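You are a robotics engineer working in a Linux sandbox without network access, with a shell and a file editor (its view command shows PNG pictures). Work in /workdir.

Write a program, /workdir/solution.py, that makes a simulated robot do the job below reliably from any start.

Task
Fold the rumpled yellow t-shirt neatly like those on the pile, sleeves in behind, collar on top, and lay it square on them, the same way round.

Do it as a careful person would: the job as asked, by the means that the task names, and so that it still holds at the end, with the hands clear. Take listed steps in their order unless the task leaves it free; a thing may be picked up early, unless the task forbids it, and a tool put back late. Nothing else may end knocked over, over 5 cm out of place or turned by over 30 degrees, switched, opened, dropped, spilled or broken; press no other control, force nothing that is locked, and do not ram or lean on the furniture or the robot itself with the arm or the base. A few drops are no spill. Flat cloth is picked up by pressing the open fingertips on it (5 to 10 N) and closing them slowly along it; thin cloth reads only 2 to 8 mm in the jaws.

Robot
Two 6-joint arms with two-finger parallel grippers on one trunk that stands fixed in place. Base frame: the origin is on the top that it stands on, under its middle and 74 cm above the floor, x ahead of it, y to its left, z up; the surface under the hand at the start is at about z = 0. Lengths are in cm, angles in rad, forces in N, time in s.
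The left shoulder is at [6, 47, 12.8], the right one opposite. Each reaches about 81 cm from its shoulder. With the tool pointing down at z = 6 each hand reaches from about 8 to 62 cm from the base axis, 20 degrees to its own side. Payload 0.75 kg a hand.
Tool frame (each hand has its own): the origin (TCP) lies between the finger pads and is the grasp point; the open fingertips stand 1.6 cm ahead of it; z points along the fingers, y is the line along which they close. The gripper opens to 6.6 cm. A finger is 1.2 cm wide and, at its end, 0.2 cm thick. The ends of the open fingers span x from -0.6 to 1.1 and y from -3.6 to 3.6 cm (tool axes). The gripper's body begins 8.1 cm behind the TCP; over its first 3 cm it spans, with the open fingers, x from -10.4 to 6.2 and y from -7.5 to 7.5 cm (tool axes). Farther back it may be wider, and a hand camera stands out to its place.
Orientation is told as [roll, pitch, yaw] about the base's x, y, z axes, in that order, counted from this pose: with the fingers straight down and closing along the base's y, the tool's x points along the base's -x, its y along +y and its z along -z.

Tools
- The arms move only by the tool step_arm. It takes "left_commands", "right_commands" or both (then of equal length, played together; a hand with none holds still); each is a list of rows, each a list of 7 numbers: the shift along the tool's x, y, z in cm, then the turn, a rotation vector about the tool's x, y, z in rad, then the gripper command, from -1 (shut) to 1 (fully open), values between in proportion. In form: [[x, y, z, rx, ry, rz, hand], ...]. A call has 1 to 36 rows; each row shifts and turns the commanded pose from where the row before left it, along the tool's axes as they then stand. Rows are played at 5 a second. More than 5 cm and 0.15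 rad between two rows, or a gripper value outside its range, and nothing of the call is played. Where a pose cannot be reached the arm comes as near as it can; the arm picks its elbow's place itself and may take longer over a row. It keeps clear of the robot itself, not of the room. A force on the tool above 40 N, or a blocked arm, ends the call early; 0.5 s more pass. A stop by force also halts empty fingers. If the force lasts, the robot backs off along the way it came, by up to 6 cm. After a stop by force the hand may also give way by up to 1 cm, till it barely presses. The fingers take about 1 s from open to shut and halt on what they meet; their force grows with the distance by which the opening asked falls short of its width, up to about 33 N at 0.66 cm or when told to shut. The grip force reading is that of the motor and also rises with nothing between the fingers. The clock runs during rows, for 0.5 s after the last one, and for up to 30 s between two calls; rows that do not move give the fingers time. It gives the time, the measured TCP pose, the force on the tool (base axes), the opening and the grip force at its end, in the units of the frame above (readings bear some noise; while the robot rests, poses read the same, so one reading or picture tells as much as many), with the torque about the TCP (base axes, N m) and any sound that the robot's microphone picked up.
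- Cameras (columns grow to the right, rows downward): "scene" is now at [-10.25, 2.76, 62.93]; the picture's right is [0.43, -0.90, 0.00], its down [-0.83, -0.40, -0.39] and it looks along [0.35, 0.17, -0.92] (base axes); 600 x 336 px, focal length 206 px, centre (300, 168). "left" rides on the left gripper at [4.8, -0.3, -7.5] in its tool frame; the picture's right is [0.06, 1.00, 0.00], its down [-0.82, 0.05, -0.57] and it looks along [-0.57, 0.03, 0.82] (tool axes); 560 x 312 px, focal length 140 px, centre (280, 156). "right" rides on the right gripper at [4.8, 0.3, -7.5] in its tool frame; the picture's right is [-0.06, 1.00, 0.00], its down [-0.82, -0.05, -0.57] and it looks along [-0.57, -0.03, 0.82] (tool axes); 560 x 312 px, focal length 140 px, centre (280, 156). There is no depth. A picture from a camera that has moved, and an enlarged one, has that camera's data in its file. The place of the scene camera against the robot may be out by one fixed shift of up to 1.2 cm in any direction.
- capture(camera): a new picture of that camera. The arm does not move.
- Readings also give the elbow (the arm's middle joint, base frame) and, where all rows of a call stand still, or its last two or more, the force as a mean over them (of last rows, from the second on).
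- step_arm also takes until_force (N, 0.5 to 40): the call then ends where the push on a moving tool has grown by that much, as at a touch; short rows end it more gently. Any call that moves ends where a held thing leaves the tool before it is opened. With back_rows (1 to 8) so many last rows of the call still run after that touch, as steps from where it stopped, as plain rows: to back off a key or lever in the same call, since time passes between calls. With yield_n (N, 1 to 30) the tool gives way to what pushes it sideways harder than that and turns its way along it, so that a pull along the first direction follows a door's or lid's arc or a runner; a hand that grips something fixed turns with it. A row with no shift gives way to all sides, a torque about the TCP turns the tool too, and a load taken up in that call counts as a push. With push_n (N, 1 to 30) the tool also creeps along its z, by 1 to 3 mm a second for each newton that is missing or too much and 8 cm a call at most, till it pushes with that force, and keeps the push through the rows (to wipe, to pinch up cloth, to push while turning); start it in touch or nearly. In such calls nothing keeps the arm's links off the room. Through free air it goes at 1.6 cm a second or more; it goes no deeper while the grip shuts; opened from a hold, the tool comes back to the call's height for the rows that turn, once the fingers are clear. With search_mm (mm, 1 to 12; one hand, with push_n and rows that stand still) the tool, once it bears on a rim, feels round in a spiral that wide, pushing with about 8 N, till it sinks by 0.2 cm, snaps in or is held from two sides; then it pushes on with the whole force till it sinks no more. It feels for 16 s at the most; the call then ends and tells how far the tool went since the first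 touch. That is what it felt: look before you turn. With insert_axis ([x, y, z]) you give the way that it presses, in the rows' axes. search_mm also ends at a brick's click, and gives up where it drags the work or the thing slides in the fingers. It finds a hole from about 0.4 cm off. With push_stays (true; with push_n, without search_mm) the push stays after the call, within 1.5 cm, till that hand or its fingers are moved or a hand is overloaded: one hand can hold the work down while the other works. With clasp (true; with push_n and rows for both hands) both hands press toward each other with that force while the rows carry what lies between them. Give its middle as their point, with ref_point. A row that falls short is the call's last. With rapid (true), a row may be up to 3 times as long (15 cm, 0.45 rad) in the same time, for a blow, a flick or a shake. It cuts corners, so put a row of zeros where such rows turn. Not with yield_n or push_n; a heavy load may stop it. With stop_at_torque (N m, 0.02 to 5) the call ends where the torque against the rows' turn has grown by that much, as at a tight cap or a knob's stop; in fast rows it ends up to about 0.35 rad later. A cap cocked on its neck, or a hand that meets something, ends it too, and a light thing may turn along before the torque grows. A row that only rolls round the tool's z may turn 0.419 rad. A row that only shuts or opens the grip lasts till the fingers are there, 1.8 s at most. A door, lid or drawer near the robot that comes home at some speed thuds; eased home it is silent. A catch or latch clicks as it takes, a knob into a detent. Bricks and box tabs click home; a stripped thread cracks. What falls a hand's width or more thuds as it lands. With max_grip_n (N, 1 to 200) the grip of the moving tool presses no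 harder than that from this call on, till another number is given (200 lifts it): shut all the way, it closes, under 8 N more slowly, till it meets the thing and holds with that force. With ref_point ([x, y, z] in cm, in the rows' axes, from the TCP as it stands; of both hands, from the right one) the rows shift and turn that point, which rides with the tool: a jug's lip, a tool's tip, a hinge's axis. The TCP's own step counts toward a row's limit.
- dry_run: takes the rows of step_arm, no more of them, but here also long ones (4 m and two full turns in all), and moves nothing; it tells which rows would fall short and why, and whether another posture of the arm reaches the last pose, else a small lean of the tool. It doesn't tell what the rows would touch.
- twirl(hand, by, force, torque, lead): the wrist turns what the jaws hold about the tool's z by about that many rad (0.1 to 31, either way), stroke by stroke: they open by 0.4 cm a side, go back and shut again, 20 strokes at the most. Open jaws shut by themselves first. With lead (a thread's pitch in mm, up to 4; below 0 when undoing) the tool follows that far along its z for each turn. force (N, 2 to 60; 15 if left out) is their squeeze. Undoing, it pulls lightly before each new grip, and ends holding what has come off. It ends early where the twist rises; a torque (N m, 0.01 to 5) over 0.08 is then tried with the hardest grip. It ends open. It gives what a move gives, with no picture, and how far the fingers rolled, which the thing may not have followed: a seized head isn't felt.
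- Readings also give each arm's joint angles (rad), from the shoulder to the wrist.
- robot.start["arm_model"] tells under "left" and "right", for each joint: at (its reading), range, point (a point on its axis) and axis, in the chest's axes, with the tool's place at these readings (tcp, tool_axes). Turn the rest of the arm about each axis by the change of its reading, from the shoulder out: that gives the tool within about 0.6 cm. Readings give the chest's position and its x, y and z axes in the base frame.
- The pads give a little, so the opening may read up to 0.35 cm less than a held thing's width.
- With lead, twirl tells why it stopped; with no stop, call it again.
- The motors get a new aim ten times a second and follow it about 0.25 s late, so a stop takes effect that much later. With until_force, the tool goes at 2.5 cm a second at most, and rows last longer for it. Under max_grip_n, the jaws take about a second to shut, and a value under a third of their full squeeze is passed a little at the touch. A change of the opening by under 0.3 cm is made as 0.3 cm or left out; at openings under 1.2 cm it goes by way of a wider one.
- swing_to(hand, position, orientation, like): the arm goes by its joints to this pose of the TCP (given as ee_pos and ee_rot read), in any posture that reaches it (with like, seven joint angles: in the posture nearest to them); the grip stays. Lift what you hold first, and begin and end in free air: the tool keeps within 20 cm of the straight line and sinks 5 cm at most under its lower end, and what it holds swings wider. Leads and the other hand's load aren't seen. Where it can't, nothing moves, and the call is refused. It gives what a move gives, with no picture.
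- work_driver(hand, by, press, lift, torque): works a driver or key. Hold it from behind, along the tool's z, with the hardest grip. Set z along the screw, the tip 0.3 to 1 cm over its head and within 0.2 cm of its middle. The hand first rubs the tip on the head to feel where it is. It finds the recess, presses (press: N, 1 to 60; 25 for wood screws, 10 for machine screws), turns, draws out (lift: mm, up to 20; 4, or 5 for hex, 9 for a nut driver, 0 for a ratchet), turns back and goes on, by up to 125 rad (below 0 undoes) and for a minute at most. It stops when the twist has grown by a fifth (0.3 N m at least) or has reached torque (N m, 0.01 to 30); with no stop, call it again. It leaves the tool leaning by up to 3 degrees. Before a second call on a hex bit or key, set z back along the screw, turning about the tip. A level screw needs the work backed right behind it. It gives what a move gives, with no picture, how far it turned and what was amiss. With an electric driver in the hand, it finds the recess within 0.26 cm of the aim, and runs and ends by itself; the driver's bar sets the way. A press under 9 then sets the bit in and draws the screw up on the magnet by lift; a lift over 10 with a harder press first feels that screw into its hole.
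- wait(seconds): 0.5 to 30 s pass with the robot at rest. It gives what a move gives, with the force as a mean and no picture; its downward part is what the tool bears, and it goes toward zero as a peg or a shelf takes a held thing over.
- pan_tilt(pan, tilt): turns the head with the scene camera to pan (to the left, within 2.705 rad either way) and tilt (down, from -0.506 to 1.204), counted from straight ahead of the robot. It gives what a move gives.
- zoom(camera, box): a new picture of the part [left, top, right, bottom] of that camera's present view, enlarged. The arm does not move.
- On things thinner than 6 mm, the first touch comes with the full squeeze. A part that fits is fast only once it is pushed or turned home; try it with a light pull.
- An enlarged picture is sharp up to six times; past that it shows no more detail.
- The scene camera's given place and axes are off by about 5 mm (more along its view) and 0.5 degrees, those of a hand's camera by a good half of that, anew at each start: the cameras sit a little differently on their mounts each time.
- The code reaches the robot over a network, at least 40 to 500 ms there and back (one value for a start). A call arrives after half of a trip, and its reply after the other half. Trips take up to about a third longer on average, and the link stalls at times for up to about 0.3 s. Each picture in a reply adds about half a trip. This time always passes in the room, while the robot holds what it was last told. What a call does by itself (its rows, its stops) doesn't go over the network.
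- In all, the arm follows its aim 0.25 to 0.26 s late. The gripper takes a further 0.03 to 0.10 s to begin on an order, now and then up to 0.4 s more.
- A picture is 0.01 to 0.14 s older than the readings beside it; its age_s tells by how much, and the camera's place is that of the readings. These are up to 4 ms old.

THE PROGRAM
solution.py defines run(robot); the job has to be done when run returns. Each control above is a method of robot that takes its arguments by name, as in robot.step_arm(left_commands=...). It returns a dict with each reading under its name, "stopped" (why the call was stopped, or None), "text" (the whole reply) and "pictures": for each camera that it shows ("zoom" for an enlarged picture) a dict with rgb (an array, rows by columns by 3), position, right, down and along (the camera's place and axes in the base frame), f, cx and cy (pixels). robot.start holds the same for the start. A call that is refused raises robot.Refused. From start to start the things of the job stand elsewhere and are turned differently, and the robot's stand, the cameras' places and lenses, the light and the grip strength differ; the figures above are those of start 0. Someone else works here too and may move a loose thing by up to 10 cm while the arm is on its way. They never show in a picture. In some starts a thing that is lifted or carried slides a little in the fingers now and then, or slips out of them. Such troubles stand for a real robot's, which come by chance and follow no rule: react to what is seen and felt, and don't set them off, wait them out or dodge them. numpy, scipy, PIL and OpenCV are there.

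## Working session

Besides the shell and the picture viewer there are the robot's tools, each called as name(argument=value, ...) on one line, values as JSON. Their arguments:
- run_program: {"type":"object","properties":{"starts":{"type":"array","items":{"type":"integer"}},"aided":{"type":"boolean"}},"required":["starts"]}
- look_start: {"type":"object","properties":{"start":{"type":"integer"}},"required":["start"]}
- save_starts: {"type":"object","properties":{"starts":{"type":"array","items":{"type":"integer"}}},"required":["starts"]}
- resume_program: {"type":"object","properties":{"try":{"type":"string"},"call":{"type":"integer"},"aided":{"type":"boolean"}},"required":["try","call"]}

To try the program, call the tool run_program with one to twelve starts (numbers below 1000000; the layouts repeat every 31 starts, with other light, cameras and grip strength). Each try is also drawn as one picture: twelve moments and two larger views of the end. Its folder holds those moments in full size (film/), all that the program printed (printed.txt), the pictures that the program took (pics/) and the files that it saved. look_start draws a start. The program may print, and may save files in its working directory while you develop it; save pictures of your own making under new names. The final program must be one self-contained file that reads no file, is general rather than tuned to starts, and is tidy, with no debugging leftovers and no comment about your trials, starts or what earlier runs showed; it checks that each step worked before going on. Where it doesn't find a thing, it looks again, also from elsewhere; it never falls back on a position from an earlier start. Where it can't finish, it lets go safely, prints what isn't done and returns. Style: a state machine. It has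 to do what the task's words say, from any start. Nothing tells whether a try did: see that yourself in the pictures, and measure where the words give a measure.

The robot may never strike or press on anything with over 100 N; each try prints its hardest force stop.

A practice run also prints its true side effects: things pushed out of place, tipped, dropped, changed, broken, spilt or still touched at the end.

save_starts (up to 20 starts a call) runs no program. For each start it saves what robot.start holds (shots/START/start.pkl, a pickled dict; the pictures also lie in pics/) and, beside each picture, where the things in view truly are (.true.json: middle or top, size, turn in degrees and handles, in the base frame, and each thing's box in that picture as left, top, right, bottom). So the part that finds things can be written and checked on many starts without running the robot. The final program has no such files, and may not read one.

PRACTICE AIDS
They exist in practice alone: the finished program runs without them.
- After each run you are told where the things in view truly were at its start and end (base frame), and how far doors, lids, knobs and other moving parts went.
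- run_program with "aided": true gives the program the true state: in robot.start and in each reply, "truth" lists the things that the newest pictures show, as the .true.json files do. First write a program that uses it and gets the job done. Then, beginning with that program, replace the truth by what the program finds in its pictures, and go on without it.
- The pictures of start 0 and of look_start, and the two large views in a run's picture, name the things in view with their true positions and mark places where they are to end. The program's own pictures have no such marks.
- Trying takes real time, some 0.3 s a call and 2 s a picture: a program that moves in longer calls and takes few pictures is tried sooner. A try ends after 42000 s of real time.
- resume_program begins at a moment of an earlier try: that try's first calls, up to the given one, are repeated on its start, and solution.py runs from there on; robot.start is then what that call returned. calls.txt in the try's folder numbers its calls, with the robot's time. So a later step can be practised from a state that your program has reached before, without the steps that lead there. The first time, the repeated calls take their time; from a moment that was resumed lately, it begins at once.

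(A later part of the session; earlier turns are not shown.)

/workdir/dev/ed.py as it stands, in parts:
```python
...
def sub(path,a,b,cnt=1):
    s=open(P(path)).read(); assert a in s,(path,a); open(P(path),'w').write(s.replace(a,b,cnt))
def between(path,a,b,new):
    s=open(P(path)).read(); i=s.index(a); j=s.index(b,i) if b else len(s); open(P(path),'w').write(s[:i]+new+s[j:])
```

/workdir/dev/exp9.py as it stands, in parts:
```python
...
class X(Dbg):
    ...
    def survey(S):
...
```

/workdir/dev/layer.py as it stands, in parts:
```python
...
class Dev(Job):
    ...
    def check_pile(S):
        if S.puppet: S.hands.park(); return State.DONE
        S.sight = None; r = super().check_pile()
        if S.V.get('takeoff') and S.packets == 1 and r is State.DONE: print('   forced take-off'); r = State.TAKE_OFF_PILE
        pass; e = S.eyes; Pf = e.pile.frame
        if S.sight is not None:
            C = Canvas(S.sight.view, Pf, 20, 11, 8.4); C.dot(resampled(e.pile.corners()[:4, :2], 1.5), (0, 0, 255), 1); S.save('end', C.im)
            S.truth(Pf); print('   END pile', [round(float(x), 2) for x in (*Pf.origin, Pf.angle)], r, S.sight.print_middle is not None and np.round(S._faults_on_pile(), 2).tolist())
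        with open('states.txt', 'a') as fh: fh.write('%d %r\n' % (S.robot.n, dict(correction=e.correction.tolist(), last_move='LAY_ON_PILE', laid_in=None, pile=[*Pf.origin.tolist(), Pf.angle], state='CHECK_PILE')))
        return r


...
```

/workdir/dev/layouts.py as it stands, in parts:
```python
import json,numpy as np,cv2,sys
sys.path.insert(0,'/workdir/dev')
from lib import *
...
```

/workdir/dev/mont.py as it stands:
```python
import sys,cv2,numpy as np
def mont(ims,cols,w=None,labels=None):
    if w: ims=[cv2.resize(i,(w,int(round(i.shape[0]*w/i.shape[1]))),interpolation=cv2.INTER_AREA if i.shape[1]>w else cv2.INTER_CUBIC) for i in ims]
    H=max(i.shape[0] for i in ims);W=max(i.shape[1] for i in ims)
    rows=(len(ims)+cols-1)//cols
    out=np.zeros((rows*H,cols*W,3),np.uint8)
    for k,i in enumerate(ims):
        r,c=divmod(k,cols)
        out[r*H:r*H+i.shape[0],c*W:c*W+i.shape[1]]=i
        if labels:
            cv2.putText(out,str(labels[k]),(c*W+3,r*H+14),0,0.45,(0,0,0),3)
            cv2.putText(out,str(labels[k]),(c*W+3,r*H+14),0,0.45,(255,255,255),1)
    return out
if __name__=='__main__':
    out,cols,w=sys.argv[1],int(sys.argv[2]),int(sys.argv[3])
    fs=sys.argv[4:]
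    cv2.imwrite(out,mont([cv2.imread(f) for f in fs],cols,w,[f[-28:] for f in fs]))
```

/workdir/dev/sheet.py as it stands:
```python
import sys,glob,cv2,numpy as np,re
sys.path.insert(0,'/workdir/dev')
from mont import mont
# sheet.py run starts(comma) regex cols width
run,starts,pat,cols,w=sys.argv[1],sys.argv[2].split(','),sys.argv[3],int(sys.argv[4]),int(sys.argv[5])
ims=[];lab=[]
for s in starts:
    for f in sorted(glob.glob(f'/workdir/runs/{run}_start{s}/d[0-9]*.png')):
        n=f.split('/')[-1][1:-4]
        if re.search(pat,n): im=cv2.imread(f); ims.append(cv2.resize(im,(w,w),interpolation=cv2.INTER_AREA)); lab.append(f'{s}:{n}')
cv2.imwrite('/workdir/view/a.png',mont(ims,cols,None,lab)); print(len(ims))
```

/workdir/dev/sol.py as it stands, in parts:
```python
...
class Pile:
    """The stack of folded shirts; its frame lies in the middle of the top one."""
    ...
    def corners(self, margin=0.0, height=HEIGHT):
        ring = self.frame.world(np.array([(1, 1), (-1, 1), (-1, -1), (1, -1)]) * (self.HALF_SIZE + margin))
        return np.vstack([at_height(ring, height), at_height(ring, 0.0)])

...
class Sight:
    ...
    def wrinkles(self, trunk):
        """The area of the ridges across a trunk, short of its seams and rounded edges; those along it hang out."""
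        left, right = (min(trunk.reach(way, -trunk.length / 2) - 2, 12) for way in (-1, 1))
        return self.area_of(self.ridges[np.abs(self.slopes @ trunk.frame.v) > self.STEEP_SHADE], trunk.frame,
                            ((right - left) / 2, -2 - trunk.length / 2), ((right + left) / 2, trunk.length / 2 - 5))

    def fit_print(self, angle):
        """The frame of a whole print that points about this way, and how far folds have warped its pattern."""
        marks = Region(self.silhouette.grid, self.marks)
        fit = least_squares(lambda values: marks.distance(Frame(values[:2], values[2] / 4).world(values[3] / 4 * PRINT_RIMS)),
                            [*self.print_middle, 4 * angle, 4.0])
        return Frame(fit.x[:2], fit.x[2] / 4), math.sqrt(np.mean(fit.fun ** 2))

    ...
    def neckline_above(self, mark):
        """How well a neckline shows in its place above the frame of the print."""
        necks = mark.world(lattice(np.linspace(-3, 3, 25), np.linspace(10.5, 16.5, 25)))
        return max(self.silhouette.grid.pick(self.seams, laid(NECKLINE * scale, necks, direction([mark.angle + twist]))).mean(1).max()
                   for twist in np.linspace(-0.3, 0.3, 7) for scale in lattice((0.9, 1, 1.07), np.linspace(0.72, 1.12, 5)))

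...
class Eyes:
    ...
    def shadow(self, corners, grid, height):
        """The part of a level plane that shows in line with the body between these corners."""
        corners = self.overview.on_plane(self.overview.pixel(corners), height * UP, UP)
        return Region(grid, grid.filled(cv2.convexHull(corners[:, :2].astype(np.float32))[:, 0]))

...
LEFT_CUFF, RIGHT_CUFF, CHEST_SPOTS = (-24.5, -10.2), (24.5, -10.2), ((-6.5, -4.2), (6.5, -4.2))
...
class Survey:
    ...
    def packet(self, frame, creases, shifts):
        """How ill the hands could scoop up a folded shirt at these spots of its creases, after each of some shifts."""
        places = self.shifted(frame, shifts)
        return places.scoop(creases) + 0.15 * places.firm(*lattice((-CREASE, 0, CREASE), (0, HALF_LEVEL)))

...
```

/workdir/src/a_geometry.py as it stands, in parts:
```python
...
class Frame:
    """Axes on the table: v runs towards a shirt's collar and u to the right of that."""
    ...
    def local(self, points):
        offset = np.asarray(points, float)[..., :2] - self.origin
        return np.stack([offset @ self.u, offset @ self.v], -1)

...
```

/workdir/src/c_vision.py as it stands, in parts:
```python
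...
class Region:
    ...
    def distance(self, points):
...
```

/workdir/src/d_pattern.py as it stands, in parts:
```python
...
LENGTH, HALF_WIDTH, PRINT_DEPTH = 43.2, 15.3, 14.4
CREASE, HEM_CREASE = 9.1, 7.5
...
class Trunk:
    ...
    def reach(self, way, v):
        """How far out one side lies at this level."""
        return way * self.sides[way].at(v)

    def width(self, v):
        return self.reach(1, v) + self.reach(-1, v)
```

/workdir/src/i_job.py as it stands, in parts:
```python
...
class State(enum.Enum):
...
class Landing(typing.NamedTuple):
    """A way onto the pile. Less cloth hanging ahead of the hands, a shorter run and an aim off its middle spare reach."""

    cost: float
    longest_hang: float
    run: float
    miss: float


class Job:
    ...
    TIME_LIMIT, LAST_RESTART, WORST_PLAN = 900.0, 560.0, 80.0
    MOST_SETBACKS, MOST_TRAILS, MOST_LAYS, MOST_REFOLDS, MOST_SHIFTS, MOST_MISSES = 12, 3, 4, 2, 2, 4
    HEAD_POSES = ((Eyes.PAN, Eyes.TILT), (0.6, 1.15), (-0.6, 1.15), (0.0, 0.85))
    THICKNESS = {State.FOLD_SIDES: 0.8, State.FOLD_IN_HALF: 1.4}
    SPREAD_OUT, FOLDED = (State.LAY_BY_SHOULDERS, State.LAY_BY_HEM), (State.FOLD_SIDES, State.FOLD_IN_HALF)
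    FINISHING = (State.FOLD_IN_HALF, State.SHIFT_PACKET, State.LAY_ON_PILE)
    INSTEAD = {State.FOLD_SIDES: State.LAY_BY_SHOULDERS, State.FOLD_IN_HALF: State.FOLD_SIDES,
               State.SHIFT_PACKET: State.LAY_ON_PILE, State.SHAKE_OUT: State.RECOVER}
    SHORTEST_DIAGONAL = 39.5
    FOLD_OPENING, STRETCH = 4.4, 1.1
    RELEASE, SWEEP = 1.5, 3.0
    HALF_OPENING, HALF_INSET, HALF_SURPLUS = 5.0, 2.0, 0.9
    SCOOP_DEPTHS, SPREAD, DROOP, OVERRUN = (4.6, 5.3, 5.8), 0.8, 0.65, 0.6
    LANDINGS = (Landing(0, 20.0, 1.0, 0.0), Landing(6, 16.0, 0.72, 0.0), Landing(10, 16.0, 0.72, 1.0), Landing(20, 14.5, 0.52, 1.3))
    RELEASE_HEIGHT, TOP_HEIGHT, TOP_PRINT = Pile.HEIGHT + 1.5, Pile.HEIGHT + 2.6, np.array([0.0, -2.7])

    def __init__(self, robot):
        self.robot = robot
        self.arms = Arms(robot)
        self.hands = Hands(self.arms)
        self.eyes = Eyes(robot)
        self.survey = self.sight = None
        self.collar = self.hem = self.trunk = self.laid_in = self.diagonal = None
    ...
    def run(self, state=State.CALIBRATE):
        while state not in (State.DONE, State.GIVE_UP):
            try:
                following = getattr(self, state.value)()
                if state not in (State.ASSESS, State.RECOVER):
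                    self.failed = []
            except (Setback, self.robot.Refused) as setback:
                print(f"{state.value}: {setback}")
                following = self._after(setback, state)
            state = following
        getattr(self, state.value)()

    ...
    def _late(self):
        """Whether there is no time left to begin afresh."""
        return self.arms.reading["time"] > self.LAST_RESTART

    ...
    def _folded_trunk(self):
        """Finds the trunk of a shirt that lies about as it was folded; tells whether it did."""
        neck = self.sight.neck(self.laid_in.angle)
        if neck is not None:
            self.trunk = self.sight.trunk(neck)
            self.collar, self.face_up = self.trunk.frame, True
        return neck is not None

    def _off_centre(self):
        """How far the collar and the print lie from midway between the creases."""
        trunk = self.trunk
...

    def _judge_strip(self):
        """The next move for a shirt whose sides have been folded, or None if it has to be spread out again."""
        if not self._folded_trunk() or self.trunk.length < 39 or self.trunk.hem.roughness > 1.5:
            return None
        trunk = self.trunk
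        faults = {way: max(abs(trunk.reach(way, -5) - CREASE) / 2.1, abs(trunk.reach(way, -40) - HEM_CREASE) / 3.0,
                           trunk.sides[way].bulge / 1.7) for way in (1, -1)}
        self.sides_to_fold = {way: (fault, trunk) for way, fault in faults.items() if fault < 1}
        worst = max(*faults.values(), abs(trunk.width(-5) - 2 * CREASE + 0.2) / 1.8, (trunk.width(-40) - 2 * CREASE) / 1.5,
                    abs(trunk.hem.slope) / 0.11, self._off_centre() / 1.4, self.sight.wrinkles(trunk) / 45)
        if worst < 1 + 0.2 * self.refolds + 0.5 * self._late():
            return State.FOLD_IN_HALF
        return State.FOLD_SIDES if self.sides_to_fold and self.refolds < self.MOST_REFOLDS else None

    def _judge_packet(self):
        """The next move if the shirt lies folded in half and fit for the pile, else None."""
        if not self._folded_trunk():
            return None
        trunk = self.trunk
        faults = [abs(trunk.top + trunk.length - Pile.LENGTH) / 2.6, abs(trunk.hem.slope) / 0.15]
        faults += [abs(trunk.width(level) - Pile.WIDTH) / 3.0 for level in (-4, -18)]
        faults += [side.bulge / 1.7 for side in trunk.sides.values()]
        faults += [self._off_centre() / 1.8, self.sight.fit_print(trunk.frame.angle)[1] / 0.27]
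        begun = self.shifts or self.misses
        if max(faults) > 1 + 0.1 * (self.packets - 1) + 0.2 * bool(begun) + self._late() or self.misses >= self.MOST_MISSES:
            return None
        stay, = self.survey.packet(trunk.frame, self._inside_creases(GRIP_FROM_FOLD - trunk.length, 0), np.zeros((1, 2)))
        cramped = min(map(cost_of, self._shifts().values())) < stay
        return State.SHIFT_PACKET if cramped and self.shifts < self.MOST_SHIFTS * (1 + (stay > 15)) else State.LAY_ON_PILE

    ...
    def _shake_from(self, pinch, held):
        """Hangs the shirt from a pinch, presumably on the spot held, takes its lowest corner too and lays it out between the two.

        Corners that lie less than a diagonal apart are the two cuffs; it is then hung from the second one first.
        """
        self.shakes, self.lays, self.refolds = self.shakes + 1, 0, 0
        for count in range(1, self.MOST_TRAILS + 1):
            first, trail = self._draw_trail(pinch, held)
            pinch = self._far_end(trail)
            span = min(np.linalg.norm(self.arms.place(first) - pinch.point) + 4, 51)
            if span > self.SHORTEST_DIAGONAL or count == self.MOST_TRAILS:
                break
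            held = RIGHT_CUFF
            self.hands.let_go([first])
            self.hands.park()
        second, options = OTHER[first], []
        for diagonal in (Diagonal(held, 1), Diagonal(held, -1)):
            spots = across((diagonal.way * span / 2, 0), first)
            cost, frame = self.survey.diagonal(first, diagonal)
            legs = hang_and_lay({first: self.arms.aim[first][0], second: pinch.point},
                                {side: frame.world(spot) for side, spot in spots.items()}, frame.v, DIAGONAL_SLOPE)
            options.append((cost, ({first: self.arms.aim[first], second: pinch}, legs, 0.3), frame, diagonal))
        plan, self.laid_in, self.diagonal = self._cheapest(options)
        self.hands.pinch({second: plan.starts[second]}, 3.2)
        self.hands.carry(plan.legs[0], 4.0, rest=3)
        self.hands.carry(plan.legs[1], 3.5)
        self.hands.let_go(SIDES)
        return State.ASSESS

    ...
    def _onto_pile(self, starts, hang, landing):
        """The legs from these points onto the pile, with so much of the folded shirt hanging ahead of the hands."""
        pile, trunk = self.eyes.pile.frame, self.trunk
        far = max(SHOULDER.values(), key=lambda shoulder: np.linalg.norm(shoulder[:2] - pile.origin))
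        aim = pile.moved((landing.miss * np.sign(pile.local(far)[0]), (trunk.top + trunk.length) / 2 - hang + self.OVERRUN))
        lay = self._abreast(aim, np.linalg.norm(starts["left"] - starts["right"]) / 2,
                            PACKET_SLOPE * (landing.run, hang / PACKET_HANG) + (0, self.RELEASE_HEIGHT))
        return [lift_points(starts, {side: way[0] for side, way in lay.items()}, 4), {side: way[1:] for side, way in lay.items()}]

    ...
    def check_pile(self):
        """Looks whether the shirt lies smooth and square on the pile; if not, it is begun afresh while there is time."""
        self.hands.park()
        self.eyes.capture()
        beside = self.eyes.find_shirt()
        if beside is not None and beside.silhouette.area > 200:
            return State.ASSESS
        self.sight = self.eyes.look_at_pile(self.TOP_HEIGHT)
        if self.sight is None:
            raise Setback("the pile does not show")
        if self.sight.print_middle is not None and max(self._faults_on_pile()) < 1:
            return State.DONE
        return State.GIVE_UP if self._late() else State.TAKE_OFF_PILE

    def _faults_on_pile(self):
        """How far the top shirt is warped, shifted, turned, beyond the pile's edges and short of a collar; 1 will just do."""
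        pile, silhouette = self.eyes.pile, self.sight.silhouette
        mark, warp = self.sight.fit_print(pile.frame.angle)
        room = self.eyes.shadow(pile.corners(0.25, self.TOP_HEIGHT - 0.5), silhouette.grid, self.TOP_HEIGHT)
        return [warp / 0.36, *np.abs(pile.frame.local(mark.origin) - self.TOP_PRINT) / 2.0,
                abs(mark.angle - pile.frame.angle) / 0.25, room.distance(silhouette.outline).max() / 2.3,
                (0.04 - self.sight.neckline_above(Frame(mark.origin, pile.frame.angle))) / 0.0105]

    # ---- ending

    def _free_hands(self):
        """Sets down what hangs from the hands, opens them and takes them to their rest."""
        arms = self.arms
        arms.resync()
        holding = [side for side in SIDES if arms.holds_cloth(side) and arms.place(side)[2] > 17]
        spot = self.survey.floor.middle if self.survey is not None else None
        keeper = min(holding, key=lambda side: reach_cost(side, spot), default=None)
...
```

View /workdir/view/a.png

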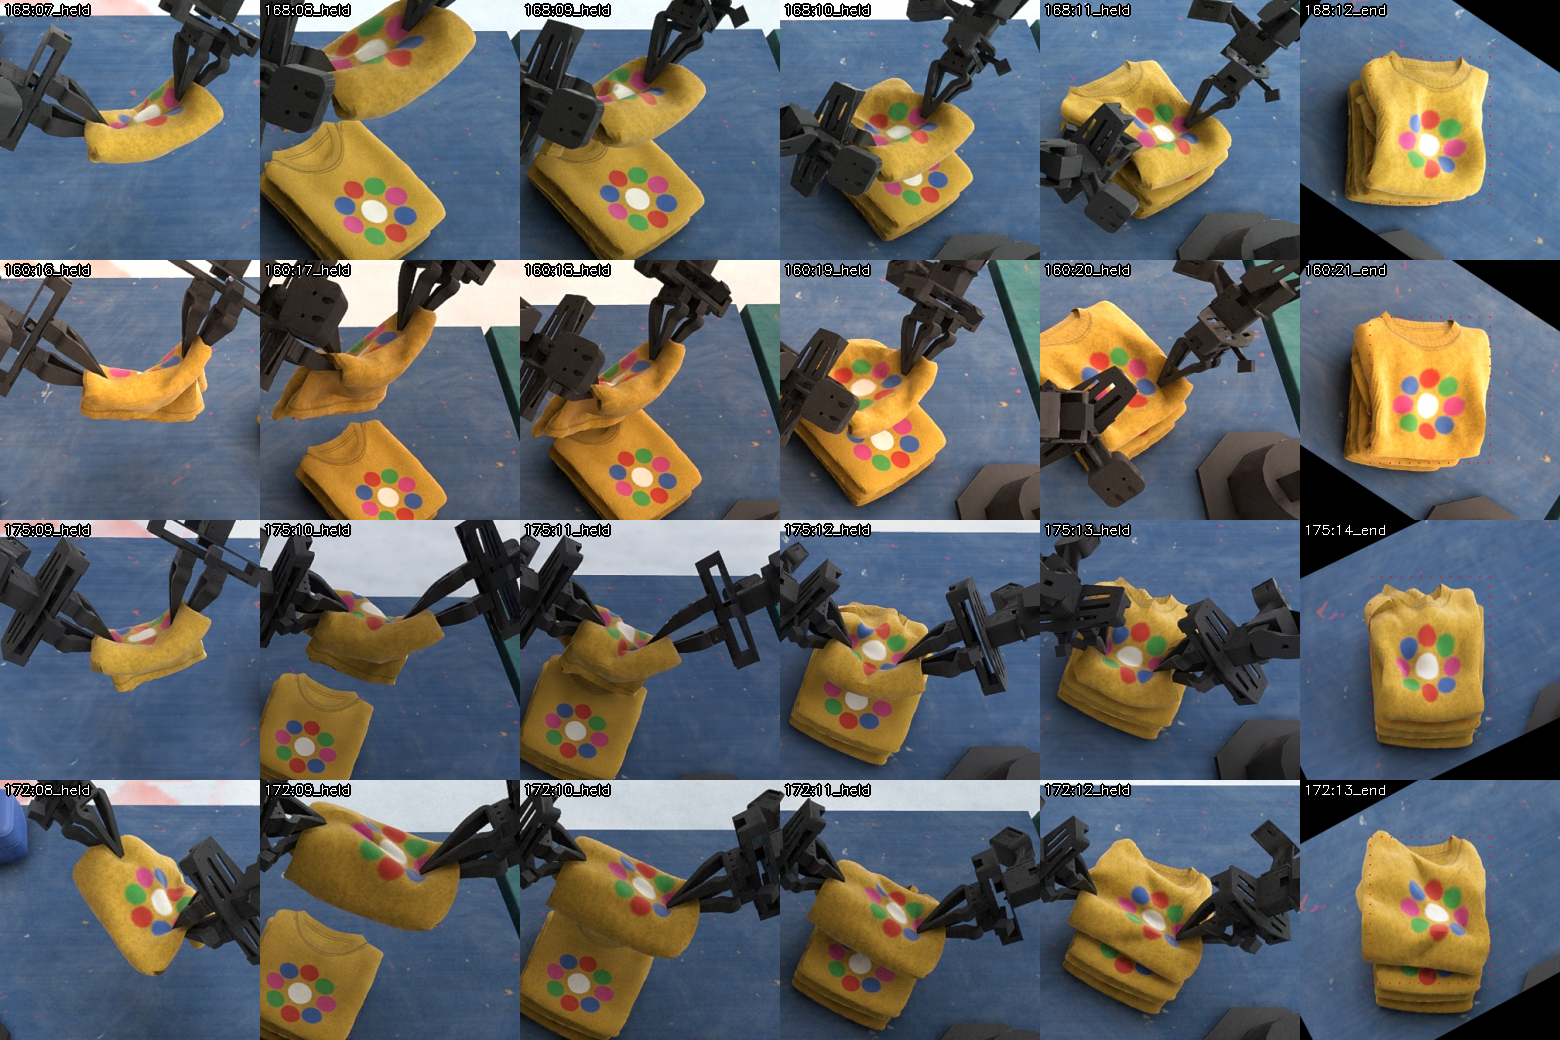

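```bash
cd /workdir; grep -v -E "carry|^     side|costs|truth|far end" runs/033_start165/log.txt | cut -c1-210 | sed 's/  */ /g' | tail -42; python dev/sheet.py 033 165,172,176,160 'look_(shake|lay_by|give|fold_sides)|setback' 8 200
```

```text
 find_pile err 0.29 shift 3.4
[50] 95s/2810 look area 732 print 0 collar 0.27 none hems [11.8, 31.9]
[50] 95s/2810 SHAKE_OUT
 plan [91.3, 66.3] 0.5 ['right', ([27.0, -25.0], -60)] {'r': [(43, 20), (53, 84), (43, 12)]} 0.1s
 press r r=34 tilt=20 z2.8 F4>z0.8 F18>z0.6 F7 e[-0.1 -0.1] W0.62>z2.3 F-5 e[ 0. -0.8] W0.54 14s
 plan [65.7, 128.4] 0.4 [([19.0, -10.0], -15), Diagonal(held=(-24.5, -10.2), way=1)] {'r': [(43, 12), (38, 0), (38, 0)], 'l': [(-69, 15), (-84, 12), (-84, 12)]} 0.3s
 press l r=59 tilt=15 z2.7 F3>z0.3 F9>z0.3 F9 e[-0.1 -0.2] W0.57>z0.9 F-4 e[-0.4 0.8] W0.51 13s
 find_pile err 0.10 shift 2.9
[76] 153s/4647 look area 742 print 0 collar 0.17 none hems [26.0, 32.1]
[76] 153s/4647 SHAKE_OUT
 plan [102.3, 78.8] 0.3 ['right', ([25.0, -27.0], -60)] {'r': [(-1, 0), (29, 72), (39, 12)]} 0.1s
 press r r=33 tilt=0 z3.3 F4>z0.3 F10>z0.3 F12 e[-0.1 0.4] W0.59>z2.3 F-5 e[-1.1 -0.1] W0.30 11s
 plan [78.2, 134.9] 0.4 [([19.0, -10.0], -15), Diagonal(held=(-24.5, -10.2), way=1)] {'r': [(39, 12), (31, 0), (31, 0)], 'l': [(-45, 10), (-82, 12), (-82, 12)]} 0.3s
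 press l r=57 tilt=10 z2.5 F3>z0.1 F9>z0.0 F10 e[0.7 0.3] W0.46>z0.6 F-4 e[0.2 1.2] W0.43 12s
[102] 208s/6028 look area 864 print 0 collar 0.09 down hems [19.8, 24.5]
[102] 208s/6028 LAY_BY_SHOULDERS
 plan [189.7, 113.4] 3.1 [([19.0, -20.0], -38)] {'r': [(128, 10), (78, 48), (78, 12)], 'l': [(-90, 15), (-101, 36), (-101, 60)]} 0.2s
 press r r=22 tilt=10 z3.2 F3>z0.3 F17>z0.3 F11 e[0.1 0.1] W0.65>z2.7 F-5 e[-0.9 -0.6] W0.27 13s
 press l r=58 tilt=15 z2.5 F3>z0.2 F8>z0.2 F12 e[-0. -0.4] W0.43>z0.6 F-4 e[-0.3 0.8] W0.22 13s
[118] 242s/6643 look area 1273 print 55 collar 0.40 none hems [6.4, 10.0]
[118] 242s/6643 LAY_BY_HEM
 plan [137.1, 134.0] 51.0 [([19.0, -16.0], -30)] {'r': [(56, 15), (60, 24), (60, 12)], 'l': [(46, 0), (0, 96), (0, 12)]} 0.5s
 press r r=29 tilt=15 z2.6 F3>z0.5 F19>z0.5 F9 e[ 0.1 -0.2] W0.32>z2.2 F-5 e[ 0.4 -1. ] W0.30 12s
 press l r=47 tilt=0 z2.7 F2>z0.1 F9>z0.1 F10 e[0.4 0. ] W0.30>z1.1 F-5 e[0. 1.2] W0.30 12s
[133] 277s/7241 look area 1238 print 57 collar 0.12 up hems [3.3, 10.2]
[133] 277s/7241 LAY_BY_SHOULDERS
 plan [221.5, 116.1] 3.2 [([19.0, -20.0], -38)] {'r': [(35, 10), (30, 36), (20, 12)], 'l': [(-87, 50), (-92, 48), (-92, 60)]} 0.3s
 TEXT 138 stopped in row 5 (left hand): the held thing left the tool; the commanded pose is now the measured one
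 press r r=20 tilt=10 z3.2 F4>z0.5 F19>z0.4 F12 e[-0.1 0.1] W0.62 16s
 press l r=70 tilt=50 z2.7 F4>z0.5 F7>z0.5 F10 e[-0.5 -0.5] W0.16 16s
 SETBACK [138] 293s/7510 l [ 35. -15.6 0.8] w0.00 q[ 1. 0.9 1.1 0.7 0.5 -1. ] | r [ 22.5 -36.6 2.9] w0.24 q[ 0.6 -0.4 2.7 -0. 0.8 -0. ]
lay_by_shoulders: a move was stopped: stopped in row 5 (left hand): the held thing left the tool; the commanded pose is now the measured one
[139] 293s/7521 RECOVER
[148] 306s/7797 look area 1240 print 57 collar 0.09 up hems [3.0, 9.3]
[148] 306s/7797 LAY_BY_SHOULDERS
 plan [237.2, 118.8] 3.6 [([19.0, -20.0], -38)] {'r': [(23, 10), (17, 36), (17, 12)], 'l': [(-88, 50), (-94, 60), (-94, 60)]} 0.2s
 press r r=20 tilt=10 z2.7 F4>z2.2 F4>z0.4 F18>z0.4 F7 e[-0. -0.2] W0.22>z2.6 F-4 e[-0.7 -0.7] W0.22 14s
 press l r=71 tilt=50 z2.5 F4>z1.5 F2>z0.7 F9>z0.6 F9 e[-0.5 -0.4] W0.19>z0.7 F-4 e[-0.8 0.4] W0.19 14s
[166] 345s/8766 look area 1347 print 57 collar 0.11 up hems [0.5, 9.8]
[166] 345s/8766 GIVE_UP
Not done: the shirt does not lie neatly folded on the pile.
FINISHED [173] 358s/8789 setbacks 1
35
```

View /workdir/view/a.png

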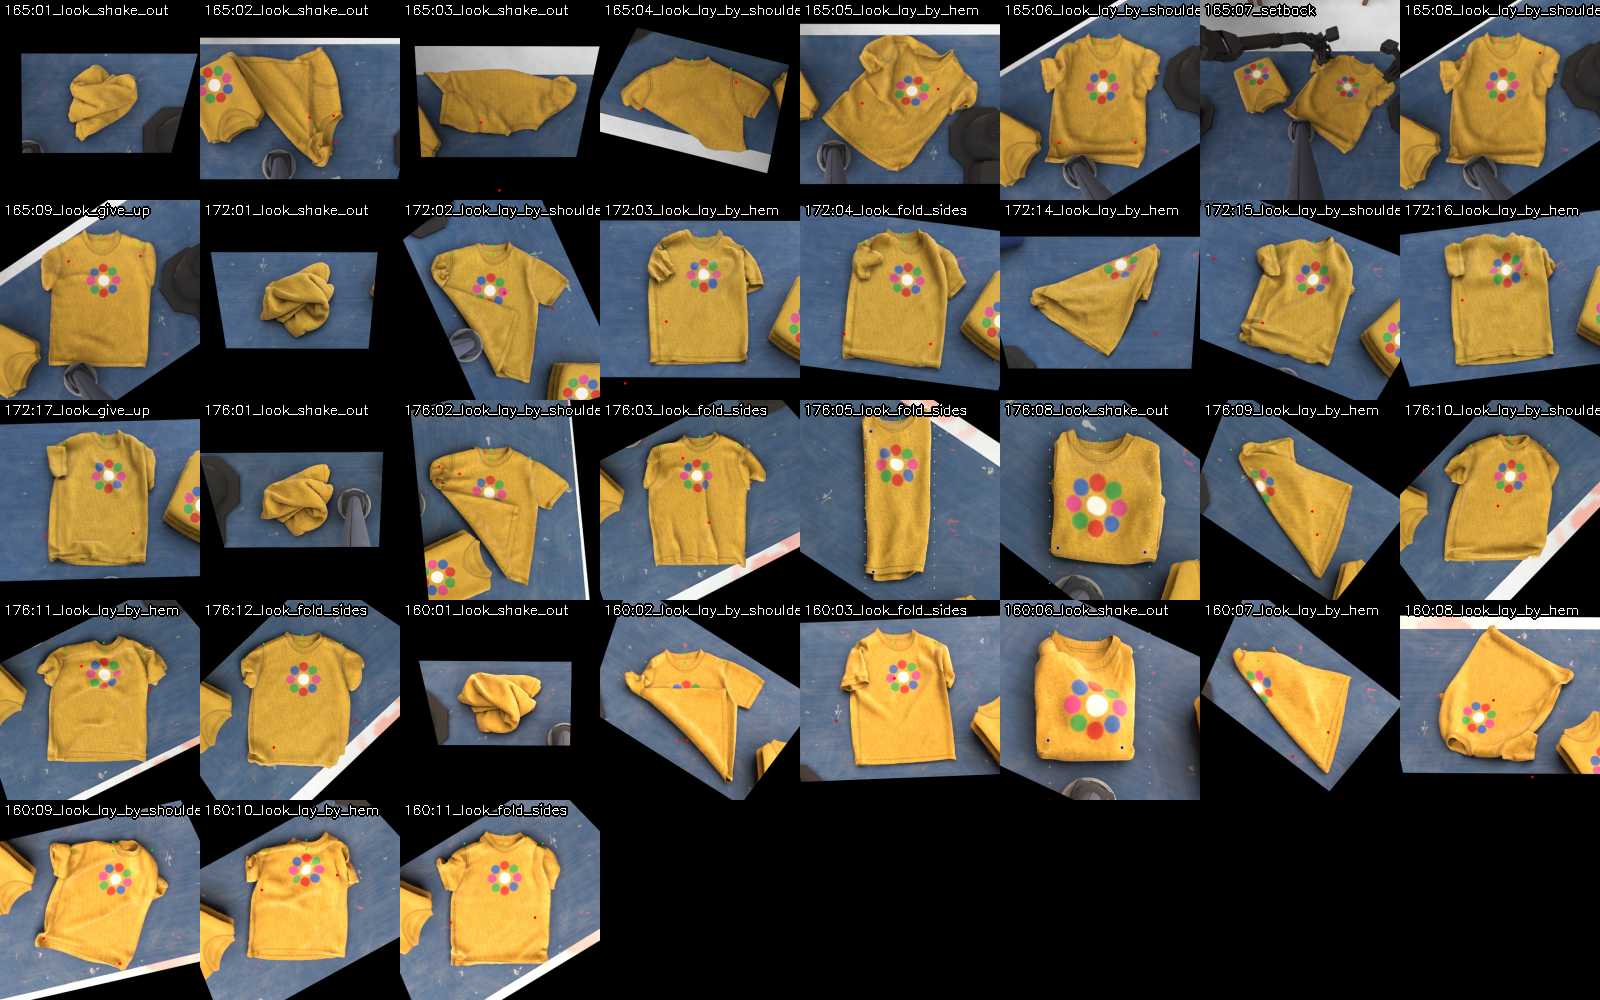

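```bash
cd /workdir; cat > /tmp/e34.py <<'EOF'
import sys; sys.path.insert(0,'/workdir/dev')
from ed import sub, between
J='/workdir/src/i_job.py'
sub(J,'''    """A way onto the pile. Less cloth hanging ahead of the hands, a shorter run and an aim off its middle spare reach."""

    cost: float
    longest_hang: float
    run: float
    miss: float
''','''    """A way onto the pile, which ends by drawing the shirt taut.

    Less cloth hanging ahead of the hands, a shorter run and an aim off the pile's middle spare reach.
    """

    cost: float
    longest_hang: float
    run: float
    draw: float
    miss: float


def passes(faults, allowance):
    """Whether all faults, each a multiple of its tolerance, are within the allowance; else it tells the worst."""
    worst = max(faults, key=faults.get)
    if faults[worst] > allowance:
        print(f"        not neat enough: {worst}, {faults[worst]:.1f} times the tolerance")
    return faults[worst] <= allowance
''',1)
sub(J,"    SHORTEST_DIAGONAL = 39.5\n","    SHORTEST_DIAGONAL, SHORTEST_TRAIL = 39.5, 34.0\n",1)
sub(J,"SCOOP_DEPTHS, SPREAD, DROOP, OVERRUN = (4.6, 5.3, 5.8), 0.8, 0.65, 0.6","SCOOP_DEPTHS, SPREAD, DROOP = (4.6, 5.3, 5.8), 0.8, 0.65",1)
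sub(J,"    LANDINGS = (Landing(0, 20.0, 1.0, 0.0), Landing(6, 16.0, 0.72, 0.0), Landing(10, 16.0, 0.72, 1.0), Landing(20, 14.5, 0.52, 1.3))\n",
"""    LANDINGS = (Landing(0, 20.0, 1.0, 0.2, 0.0), Landing(8, 16.0, 0.82, 0.9, 0.0),
                Landing(12, 16.0, 0.82, 0.9, 1.0), Landing(24, 14.5, 0.66, 1.5, 1.2))
""",1)
sub(J,"(trunk.top + trunk.length) / 2 - hang + self.OVERRUN))","(trunk.top + trunk.length) / 2 - hang - landing.draw))",1)
sub(J,"if span > self.SHORTEST_DIAGONAL or count == self.MOST_TRAILS:","if span > (self.SHORTEST_DIAGONAL if held == LEFT_CUFF else self.SHORTEST_TRAIL) or count == self.MOST_TRAILS:",1)
sub(J,'''            try:
                following = getattr(self, state.value)()
''','''            if state is not State.ASSESS:
                print(f"{self.arms.reading['time']:4.0f} s  {state.value}")
            try:
                following = getattr(self, state.value)()
''',1)
sub(J,'''print(f"{state.value}: {setback}")''','''print(f"        setback: {setback}")''',1)
between(J,'''        if not self._folded_trunk() or self.trunk.length < 39''','''    def _judge_packet(self):''','''        if not self._folded_trunk() or not passes({"length": (LENGTH - self.trunk.length) / 5, "hem": self.trunk.hem.roughness / 1.5}, 1):
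            return None
        trunk = self.trunk
        creases = {way: max(abs(trunk.reach(way, -5) - CREASE) / 2.1, abs(trunk.reach(way, -40) - HEM_CREASE) / 3.0,
                            trunk.sides[way].bulge / 1.7) for way in (1, -1)}
        self.sides_to_fold = {way: (fault, trunk) for way, fault in creases.items() if fault < 1}
        faults = {"right crease": creases[1], "left crease": creases[-1],
                  "width at the collar": abs(trunk.width(-5) - 2 * CREASE + 0.2) / 1.8,
                  "width at the hem": (trunk.width(-40) - 2 * CREASE) / 1.5, "slant of the hem": abs(trunk.hem.slope) / 0.11,
                  "collar off centre": self._off_centre() / 1.4, "wrinkles": self.sight.wrinkles(trunk) / 45}
        if passes(faults, 1 + 0.2 * self.refolds + 0.5 * self._late()):
            return State.FOLD_IN_HALF
        return State.FOLD_SIDES if self.sides_to_fold and self.refolds < self.MOST_REFOLDS else None

''')
between(J,'''        faults = [abs(trunk.top + trunk.length - Pile.LENGTH) / 2.6''','''        stay, = self.survey.packet(''','''        faults = {"length": abs(trunk.top + trunk.length - Pile.LENGTH) / 2.6, "slant of the fold": abs(trunk.hem.slope) / 0.15,
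                  "width at the collar": abs(trunk.width(-4) - Pile.WIDTH) / 3.0,
                  "width at the fold": abs(trunk.width(-18) - Pile.WIDTH) / 3.0,
                  "sticking out": max(side.bulge for side in trunk.sides.values()) / 1.7,
                  "collar off centre": self._off_centre() / 1.8, "warp": self.sight.fit_print(trunk.frame.angle)[1] / 0.27}
        begun = bool(self.shifts or self.misses)
        if self.misses >= self.MOST_MISSES or not passes(faults, 1 + 0.1 * (self.packets - 1) + 0.2 * begun + self._late()):
            return None
''')
sub(J,"max(self._faults_on_pile()) < 1:","passes(self._faults_on_pile(), 1):",1)
between(J,'''        """How far the top shirt is warped, shifted''','''    # ---- ending''','''        """How the top shirt differs from a neat one, as multiples of the tolerances."""
        pile, silhouette = self.eyes.pile, self.sight.silhouette
        mark, warp = self.sight.fit_print(pile.frame.angle)
        aside, along = np.abs(pile.frame.local(mark.origin) - self.TOP_PRINT)
        room = self.eyes.shadow(pile.corners(0.25, self.TOP_HEIGHT - 0.5), silhouette.grid, self.TOP_HEIGHT)
        return {"warp": warp / 0.36, "shift across": aside / 2.0, "shift along": along / 2.0,
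                "turn": abs(mark.angle - pile.frame.angle) / 0.25, "overhang": room.distance(silhouette.outline).max() / 2.3,
                "hidden collar": (0.04 - self.sight.neckline_above(Frame(mark.origin, pile.frame.angle))) / 0.0105}

''')
sub('/workdir/dev/layer.py',"np.round(S._faults_on_pile(), 2).tolist()","np.round(list(S._faults_on_pile().values()), 2).tolist()",1)
EOF
cat dev/ed.py; python /tmp/e34.py; diff old/src033/i_job.py src/i_job.py | head -150; grep -n "^LENGTH\|LENGTH =\|, LENGTH" src/d_pattern.py | head; grep -h "END pile" runs/03[0-3]_start*/log.txt | cut -c1-140
```

```text
import os
P=lambda p: os.path.join('/workdir',p)
def sub(path,a,b,cnt=1):
    s=open(P(path)).read(); assert a in s,(path,a); open(P(path),'w').write(s.replace(a,b,cnt))
def between(path,a,b,new):
    s=open(P(path)).read(); i=s.index(a); j=s.index(b,i) if b else len(s); open(P(path),'w').write(s[:i]+new+s[j:])
23c23,26
<     """A way onto the pile. Less cloth hanging ahead of the hands, a shorter run and an aim off its middle spare reach."""
---
>     """A way onto the pile, which ends by drawing the shirt taut.
> 
>     Less cloth hanging ahead of the hands, a shorter run and an aim off the pile's middle spare reach.
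>     """
27a31
>     draw: float
30a35,42
> def passes(faults, allowance):
>     """Whether all faults, each a multiple of its tolerance, are within the allowance; else it tells the worst."""
>     worst = max(faults, key=faults.get)
>     if faults[worst] > allowance:
>         print(f"        not neat enough: {worst}, {faults[worst]:.1f} times the tolerance")
>     return faults[worst] <= allowance
> 
> 
42c54
<     SHORTEST_DIAGONAL = 39.5
---
>     SHORTEST_DIAGONAL, SHORTEST_TRAIL = 39.5, 34.0
46,47c58,60
<     SCOOP_DEPTHS, SPREAD, DROOP, OVERRUN = (4.6, 5.3, 5.8), 0.8, 0.65, 0.6
<     LANDINGS = (Landing(0, 20.0, 1.0, 0.0), Landing(6, 16.0, 0.72, 0.0), Landing(10, 16.0, 0.72, 1.0), Landing(20, 14.5, 0.52, 1.3))
---
>     SCOOP_DEPTHS, SPREAD, DROOP = (4.6, 5.3, 5.8), 0.8, 0.65
>     LANDINGS = (Landing(0, 20.0, 1.0, 0.2, 0.0), Landing(8, 16.0, 0.82, 0.9, 0.0),
>                 Landing(12, 16.0, 0.82, 0.9, 1.0), Landing(24, 14.5, 0.66, 1.5, 1.2))
62a76,77
>             if state is not State.ASSESS:
>                 print(f"{self.arms.reading['time']:4.0f} s  {state.value}")
68c83
<                 print(f"{state.value}: {setback}")
---
>                 print(f"        setback: {setback}")
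233c248
<         if not self._folded_trunk() or self.trunk.length < 39 or self.trunk.hem.roughness > 1.5:
---
>         if not self._folded_trunk() or not passes({"length": (LENGTH - self.trunk.length) / 5, "hem": self.trunk.hem.roughness / 1.5}, 1):
236,241c251,258
<         faults = {way: max(abs(trunk.reach(way, -5) - CREASE) / 2.1, abs(trunk.reach(way, -40) - HEM_CREASE) / 3.0,
<                            trunk.sides[way].bulge / 1.7) for way in (1, -1)}
<         self.sides_to_fold = {way: (fault, trunk) for way, fault in faults.items() if fault < 1}
<         worst = max(*faults.values(), abs(trunk.width(-5) - 2 * CREASE + 0.2) / 1.8, (trunk.width(-40) - 2 * CREASE) / 1.5,
<                     abs(trunk.hem.slope) / 0.11, self._off_centre() / 1.4, self.sight.wrinkles(trunk) / 45)
<         if worst < 1 + 0.2 * self.refolds + 0.5 * self._late():
---
>         creases = {way: max(abs(trunk.reach(way, -5) - CREASE) / 2.1, abs(trunk.reach(way, -40) - HEM_CREASE) / 3.0,
>                             trunk.sides[way].bulge / 1.7) for way in (1, -1)}
>         self.sides_to_fold = {way: (fault, trunk) for way, fault in creases.items() if fault < 1}
>         faults = {"right crease": creases[1], "left crease": creases[-1],
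>                   "width at the collar": abs(trunk.width(-5) - 2 * CREASE + 0.2) / 1.8,
>                   "width at the hem": (trunk.width(-40) - 2 * CREASE) / 1.5, "slant of the hem": abs(trunk.hem.slope) / 0.11,
>                   "collar off centre": self._off_centre() / 1.4, "wrinkles": self.sight.wrinkles(trunk) / 45}
>         if passes(faults, 1 + 0.2 * self.refolds + 0.5 * self._late()):
250,255c267,273
<         faults = [abs(trunk.top + trunk.length - Pile.LENGTH) / 2.6, abs(trunk.hem.slope) / 0.15]
<         faults += [abs(trunk.width(level) - Pile.WIDTH) / 3.0 for level in (-4, -18)]
<         faults += [side.bulge / 1.7 for side in trunk.sides.values()]
<         faults += [self._off_centre() / 1.8, self.sight.fit_print(trunk.frame.angle)[1] / 0.27]
<         begun = self.shifts or self.misses
<         if max(faults) > 1 + 0.1 * (self.packets - 1) + 0.2 * bool(begun) + self._late() or self.misses >= self.MOST_MISSES:
---
>         faults = {"length": abs(trunk.top + trunk.length - Pile.LENGTH) / 2.6, "slant of the fold": abs(trunk.hem.slope) / 0.15,
>                   "width at the collar": abs(trunk.width(-4) - Pile.WIDTH) / 3.0,
>                   "width at the fold": abs(trunk.width(-18) - Pile.WIDTH) / 3.0,
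>                   "sticking out": max(side.bulge for side in trunk.sides.values()) / 1.7,
>                   "collar off centre": self._off_centre() / 1.8, "warp": self.sight.fit_print(trunk.frame.angle)[1] / 0.27}
>         begun = bool(self.shifts or self.misses)
>         if self.misses >= self.MOST_MISSES or not passes(faults, 1 + 0.1 * (self.packets - 1) + 0.2 * begun + self._late()):
306c324
<             if span > self.SHORTEST_DIAGONAL or count == self.MOST_TRAILS:
---
>             if span > (self.SHORTEST_DIAGONAL if held == LEFT_CUFF else self.SHORTEST_TRAIL) or count == self.MOST_TRAILS:
494c512
<         aim = pile.moved((landing.miss * np.sign(pile.local(far)[0]), (trunk.top + trunk.length) / 2 - hang + self.OVERRUN))
---
>         aim = pile.moved((landing.miss * np.sign(pile.local(far)[0]), (trunk.top + trunk.length) / 2 - hang - landing.draw))
547c565
<         if self.sight.print_middle is not None and max(self._faults_on_pile()) < 1:
---
>         if self.sight.print_middle is not None and passes(self._faults_on_pile(), 1):
552c570
<         """How far the top shirt is warped, shifted, turned, beyond the pile's edges and short of a collar; 1 will just do."""
---
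>         """How the top shirt differs from a neat one, as multiples of the tolerances."""
554a573
>         aside, along = np.abs(pile.frame.local(mark.origin) - self.TOP_PRINT)
556,558c575,577
<         return [warp / 0.36, *np.abs(pile.frame.local(mark.origin) - self.TOP_PRINT) / 2.0,
<                 abs(mark.angle - pile.frame.angle) / 0.25, room.distance(silhouette.outline).max() / 2.3,
<                 (0.04 - self.sight.neckline_above(Frame(mark.origin, pile.frame.angle))) / 0.0105]
---
>         return {"warp": warp / 0.36, "shift across": aside / 2.0, "shift along": along / 2.0,
>                 "turn": abs(mark.angle - pile.frame.angle) / 0.25, "overhang": room.distance(silhouette.outline).max() / 2.3,
>                 "hidden collar": (0.04 - self.sight.neckline_above(Frame(mark.origin, pile.frame.angle))) / 0.0105}
6:LENGTH, HALF_WIDTH, PRINT_DEPTH = 43.2, 15.3, 14.4
   END pile [29.71, -25.75, -0.21] State.GIVE_UP [0.68, 0.48, 1.14, 0.11, 0.4]
   END pile [23.2, -18.51, -0.35] State.DONE [0.64, 0.53, 0.39, 0.0, 0.17]
   END pile [22.34, -22.12, 0.57] State.GIVE_UP False
   END pile [26.49, -23.45, 0.3] State.GIVE_UP [1.08, 0.29, 0.18, 0.47, 0.33]
   END pile [29.1, -24.58, 0.15] State.DONE [0.34, 0.02, 0.08, 0.48, 0.24]
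   END pile [13.42, -22.61, 0.04] State.DONE [0.55, 0.3, 0.89, 0.73, 0.47]
   END pile [5.16, -21.7, -0.11] State.DONE [0.37, 0.21, 0.64, 0.42, 0.75]
   END pile [13.45, -22.94, -0.03] State.DONE [0.39, 0.54, 0.02, 0.14, 0.04]
   END pile [10.08, -20.89, 0.52] State.DONE [0.74, 0.31, 0.19, 0.38, 0.45]
   END pile [6.06, -21.99, 0.02] State.DONE [0.42, 0.34, 0.18, 0.44, 0.62]
   END pile [29.64, -25.79, -0.22] State.GIVE_UP [0.84, 0.35, 1.54, 0.09, 0.7]
   END pile [28.23, -32.76, 0.59] State.TAKE_OFF_PILE [0.73, 0.06, 1.08, 0.71, 0.62]
   END pile [28.44, -31.87, -0.34] State.TAKE_OFF_PILE [0.57, 1.1, 1.21, 0.11, 1.53]
   END pile [28.44, -31.87, -0.34] State.TAKE_OFF_PILE [0.58, 1.11, 1.21, 0.11, 1.54]
   END pile [28.44, -31.87, -0.34] State.TAKE_OFF_PILE [0.57, 1.1, 1.21, 0.12, 1.54]
   END pile [28.44, -31.87, -0.34] State.GIVE_UP [0.57, 1.1, 1.21, 0.12, 1.54]
   END pile [5.31, -21.68, -0.11] State.DONE [0.41, 0.5, 0.17, 0.42, 0.25]
   END pile [20.37, -18.51, -0.51] State.TAKE_OFF_PILE [0.5, 1.22, 0.26, 0.29, 0.25]
   END pile [22.96, -8.69, -0.0] State.DONE [0.4, 0.05, 0.15, 0.1, 0.11]
   END pile [22.96, -8.69, -0.0] State.DONE [0.38, 0.18, 0.02, 0.13, 0.04]
   END pile [22.96, -8.69, -0.0] State.DONE [0.37, 0.17, 0.07, 0.12, 0.04]
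   END pile [21.92, -17.29, 0.05] State.DONE [0.43, 0.91, 0.09, 0.06, 0.83]
   END pile [23.18, -18.45, -0.35] State.DONE [0.41, 0.11, 0.28, 0.67, 0.43]
   END pile [23.18, -18.45, -0.35] State.GIVE_UP [0.83, 1.45, 0.06, 1.15, 0.94]
   END pile [23.18, -18.45, -0.35] State.GIVE_UP [0.63, 1.36, 0.01, 1.24, 1.04]
   END pile [11.12, 21.96, -2.86] State.DONE [0.72, 0.48, 0.33, 0.52, 0.54]
   END pile [13.02, 23.19, 3.12] State.GIVE_UP [0.79, 0.59, 0.09, 0.94, 1.2]
   END pile [28.2, -32.83, 0.58] State.GIVE_UP [0.56, 1.36, 0.04, 0.88, 0.87]
   END pile [13.39, -22.62, 0.04] State.DONE [0.44, 0.48, 0.06, 0.06, 0.3]
   END pile [28.44, -31.92, -0.34] State.DONE [0.56, 0.07, 0.55, 0.13, 0.3]
   END pile [20.37, -18.46, -0.51] State.DONE [0.58, 0.65, 0.42, 0.37, 0.19]
   END pile [22.98, -8.68, -0.01] State.DONE [0.56, 0.36, 0.32, 0.19, 0.61, 0.84]
   END pile [11.06, 21.99, -2.86] State.DONE [0.66, 0.23, 0.02, 0.65, 0.33, 0.0]
   END pile [22.45, -22.17, 0.58] State.DONE [0.45, 0.27, 0.14, 0.17, 0.22, 0.32]
   END pile [29.66, -25.59, -0.19] State.TAKE_OFF_PILE [0.58, 0.15, 0.44, 0.18, 0.18, 1.97]
   END pile [29.67, -25.59, -0.19] State.GIVE_UP [0.59, 0.27, 0.73, 0.01, 0.11, 2.33]
   END pile [28.27, -32.7, 0.59] State.DONE [0.78, 0.06, 0.21, 0.32, 0.21, 0.39]
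   END pile [28.55, -31.87, -0.33] State.TAKE_OFF_PILE [0.92, 0.15, 0.02, 0.43, -0.13, 1.93]
   END pile [28.55, -31.87, -0.33] State.GIVE_UP [0.51, 0.76, 0.22, 0.5, 0.13, 2.07]
   END pile [28.42, -29.22, -0.5] State.TAKE_OFF_PILE [0.88, 0.44, 1.1, 0.04, 0.78, 1.54]
   END pile [25.92, -24.73, -0.44] State.GIVE_UP [0.73, 0.16, 0.04, 0.09, 0.22, 1.41]
   END pile [10.69, -20.45, 0.29] State.DONE [0.3, 0.14, 0.16, 0.28, -0.02, 0.13]
```

```bash
cd /workdir; sed -i 's|(LENGTH - self.trunk.length) / 5,|(LENGTH - self.trunk.length) / 4.2,|' src/i_job.py; python - <<'EOF'
import cv2, numpy as np
ims=[]
for s in (167,171,175,168):
    im=cv2.imread(f'runs/033_start{s}/film.png'); print(im.shape)
    ims.append(im)
cv2.imwrite('view/a.png', ims[0])
EOF
```

```text
(1000, 1280, 3)
(1000, 1280, 3)
(1000, 1280, 3)
(1000, 1280, 3)
```

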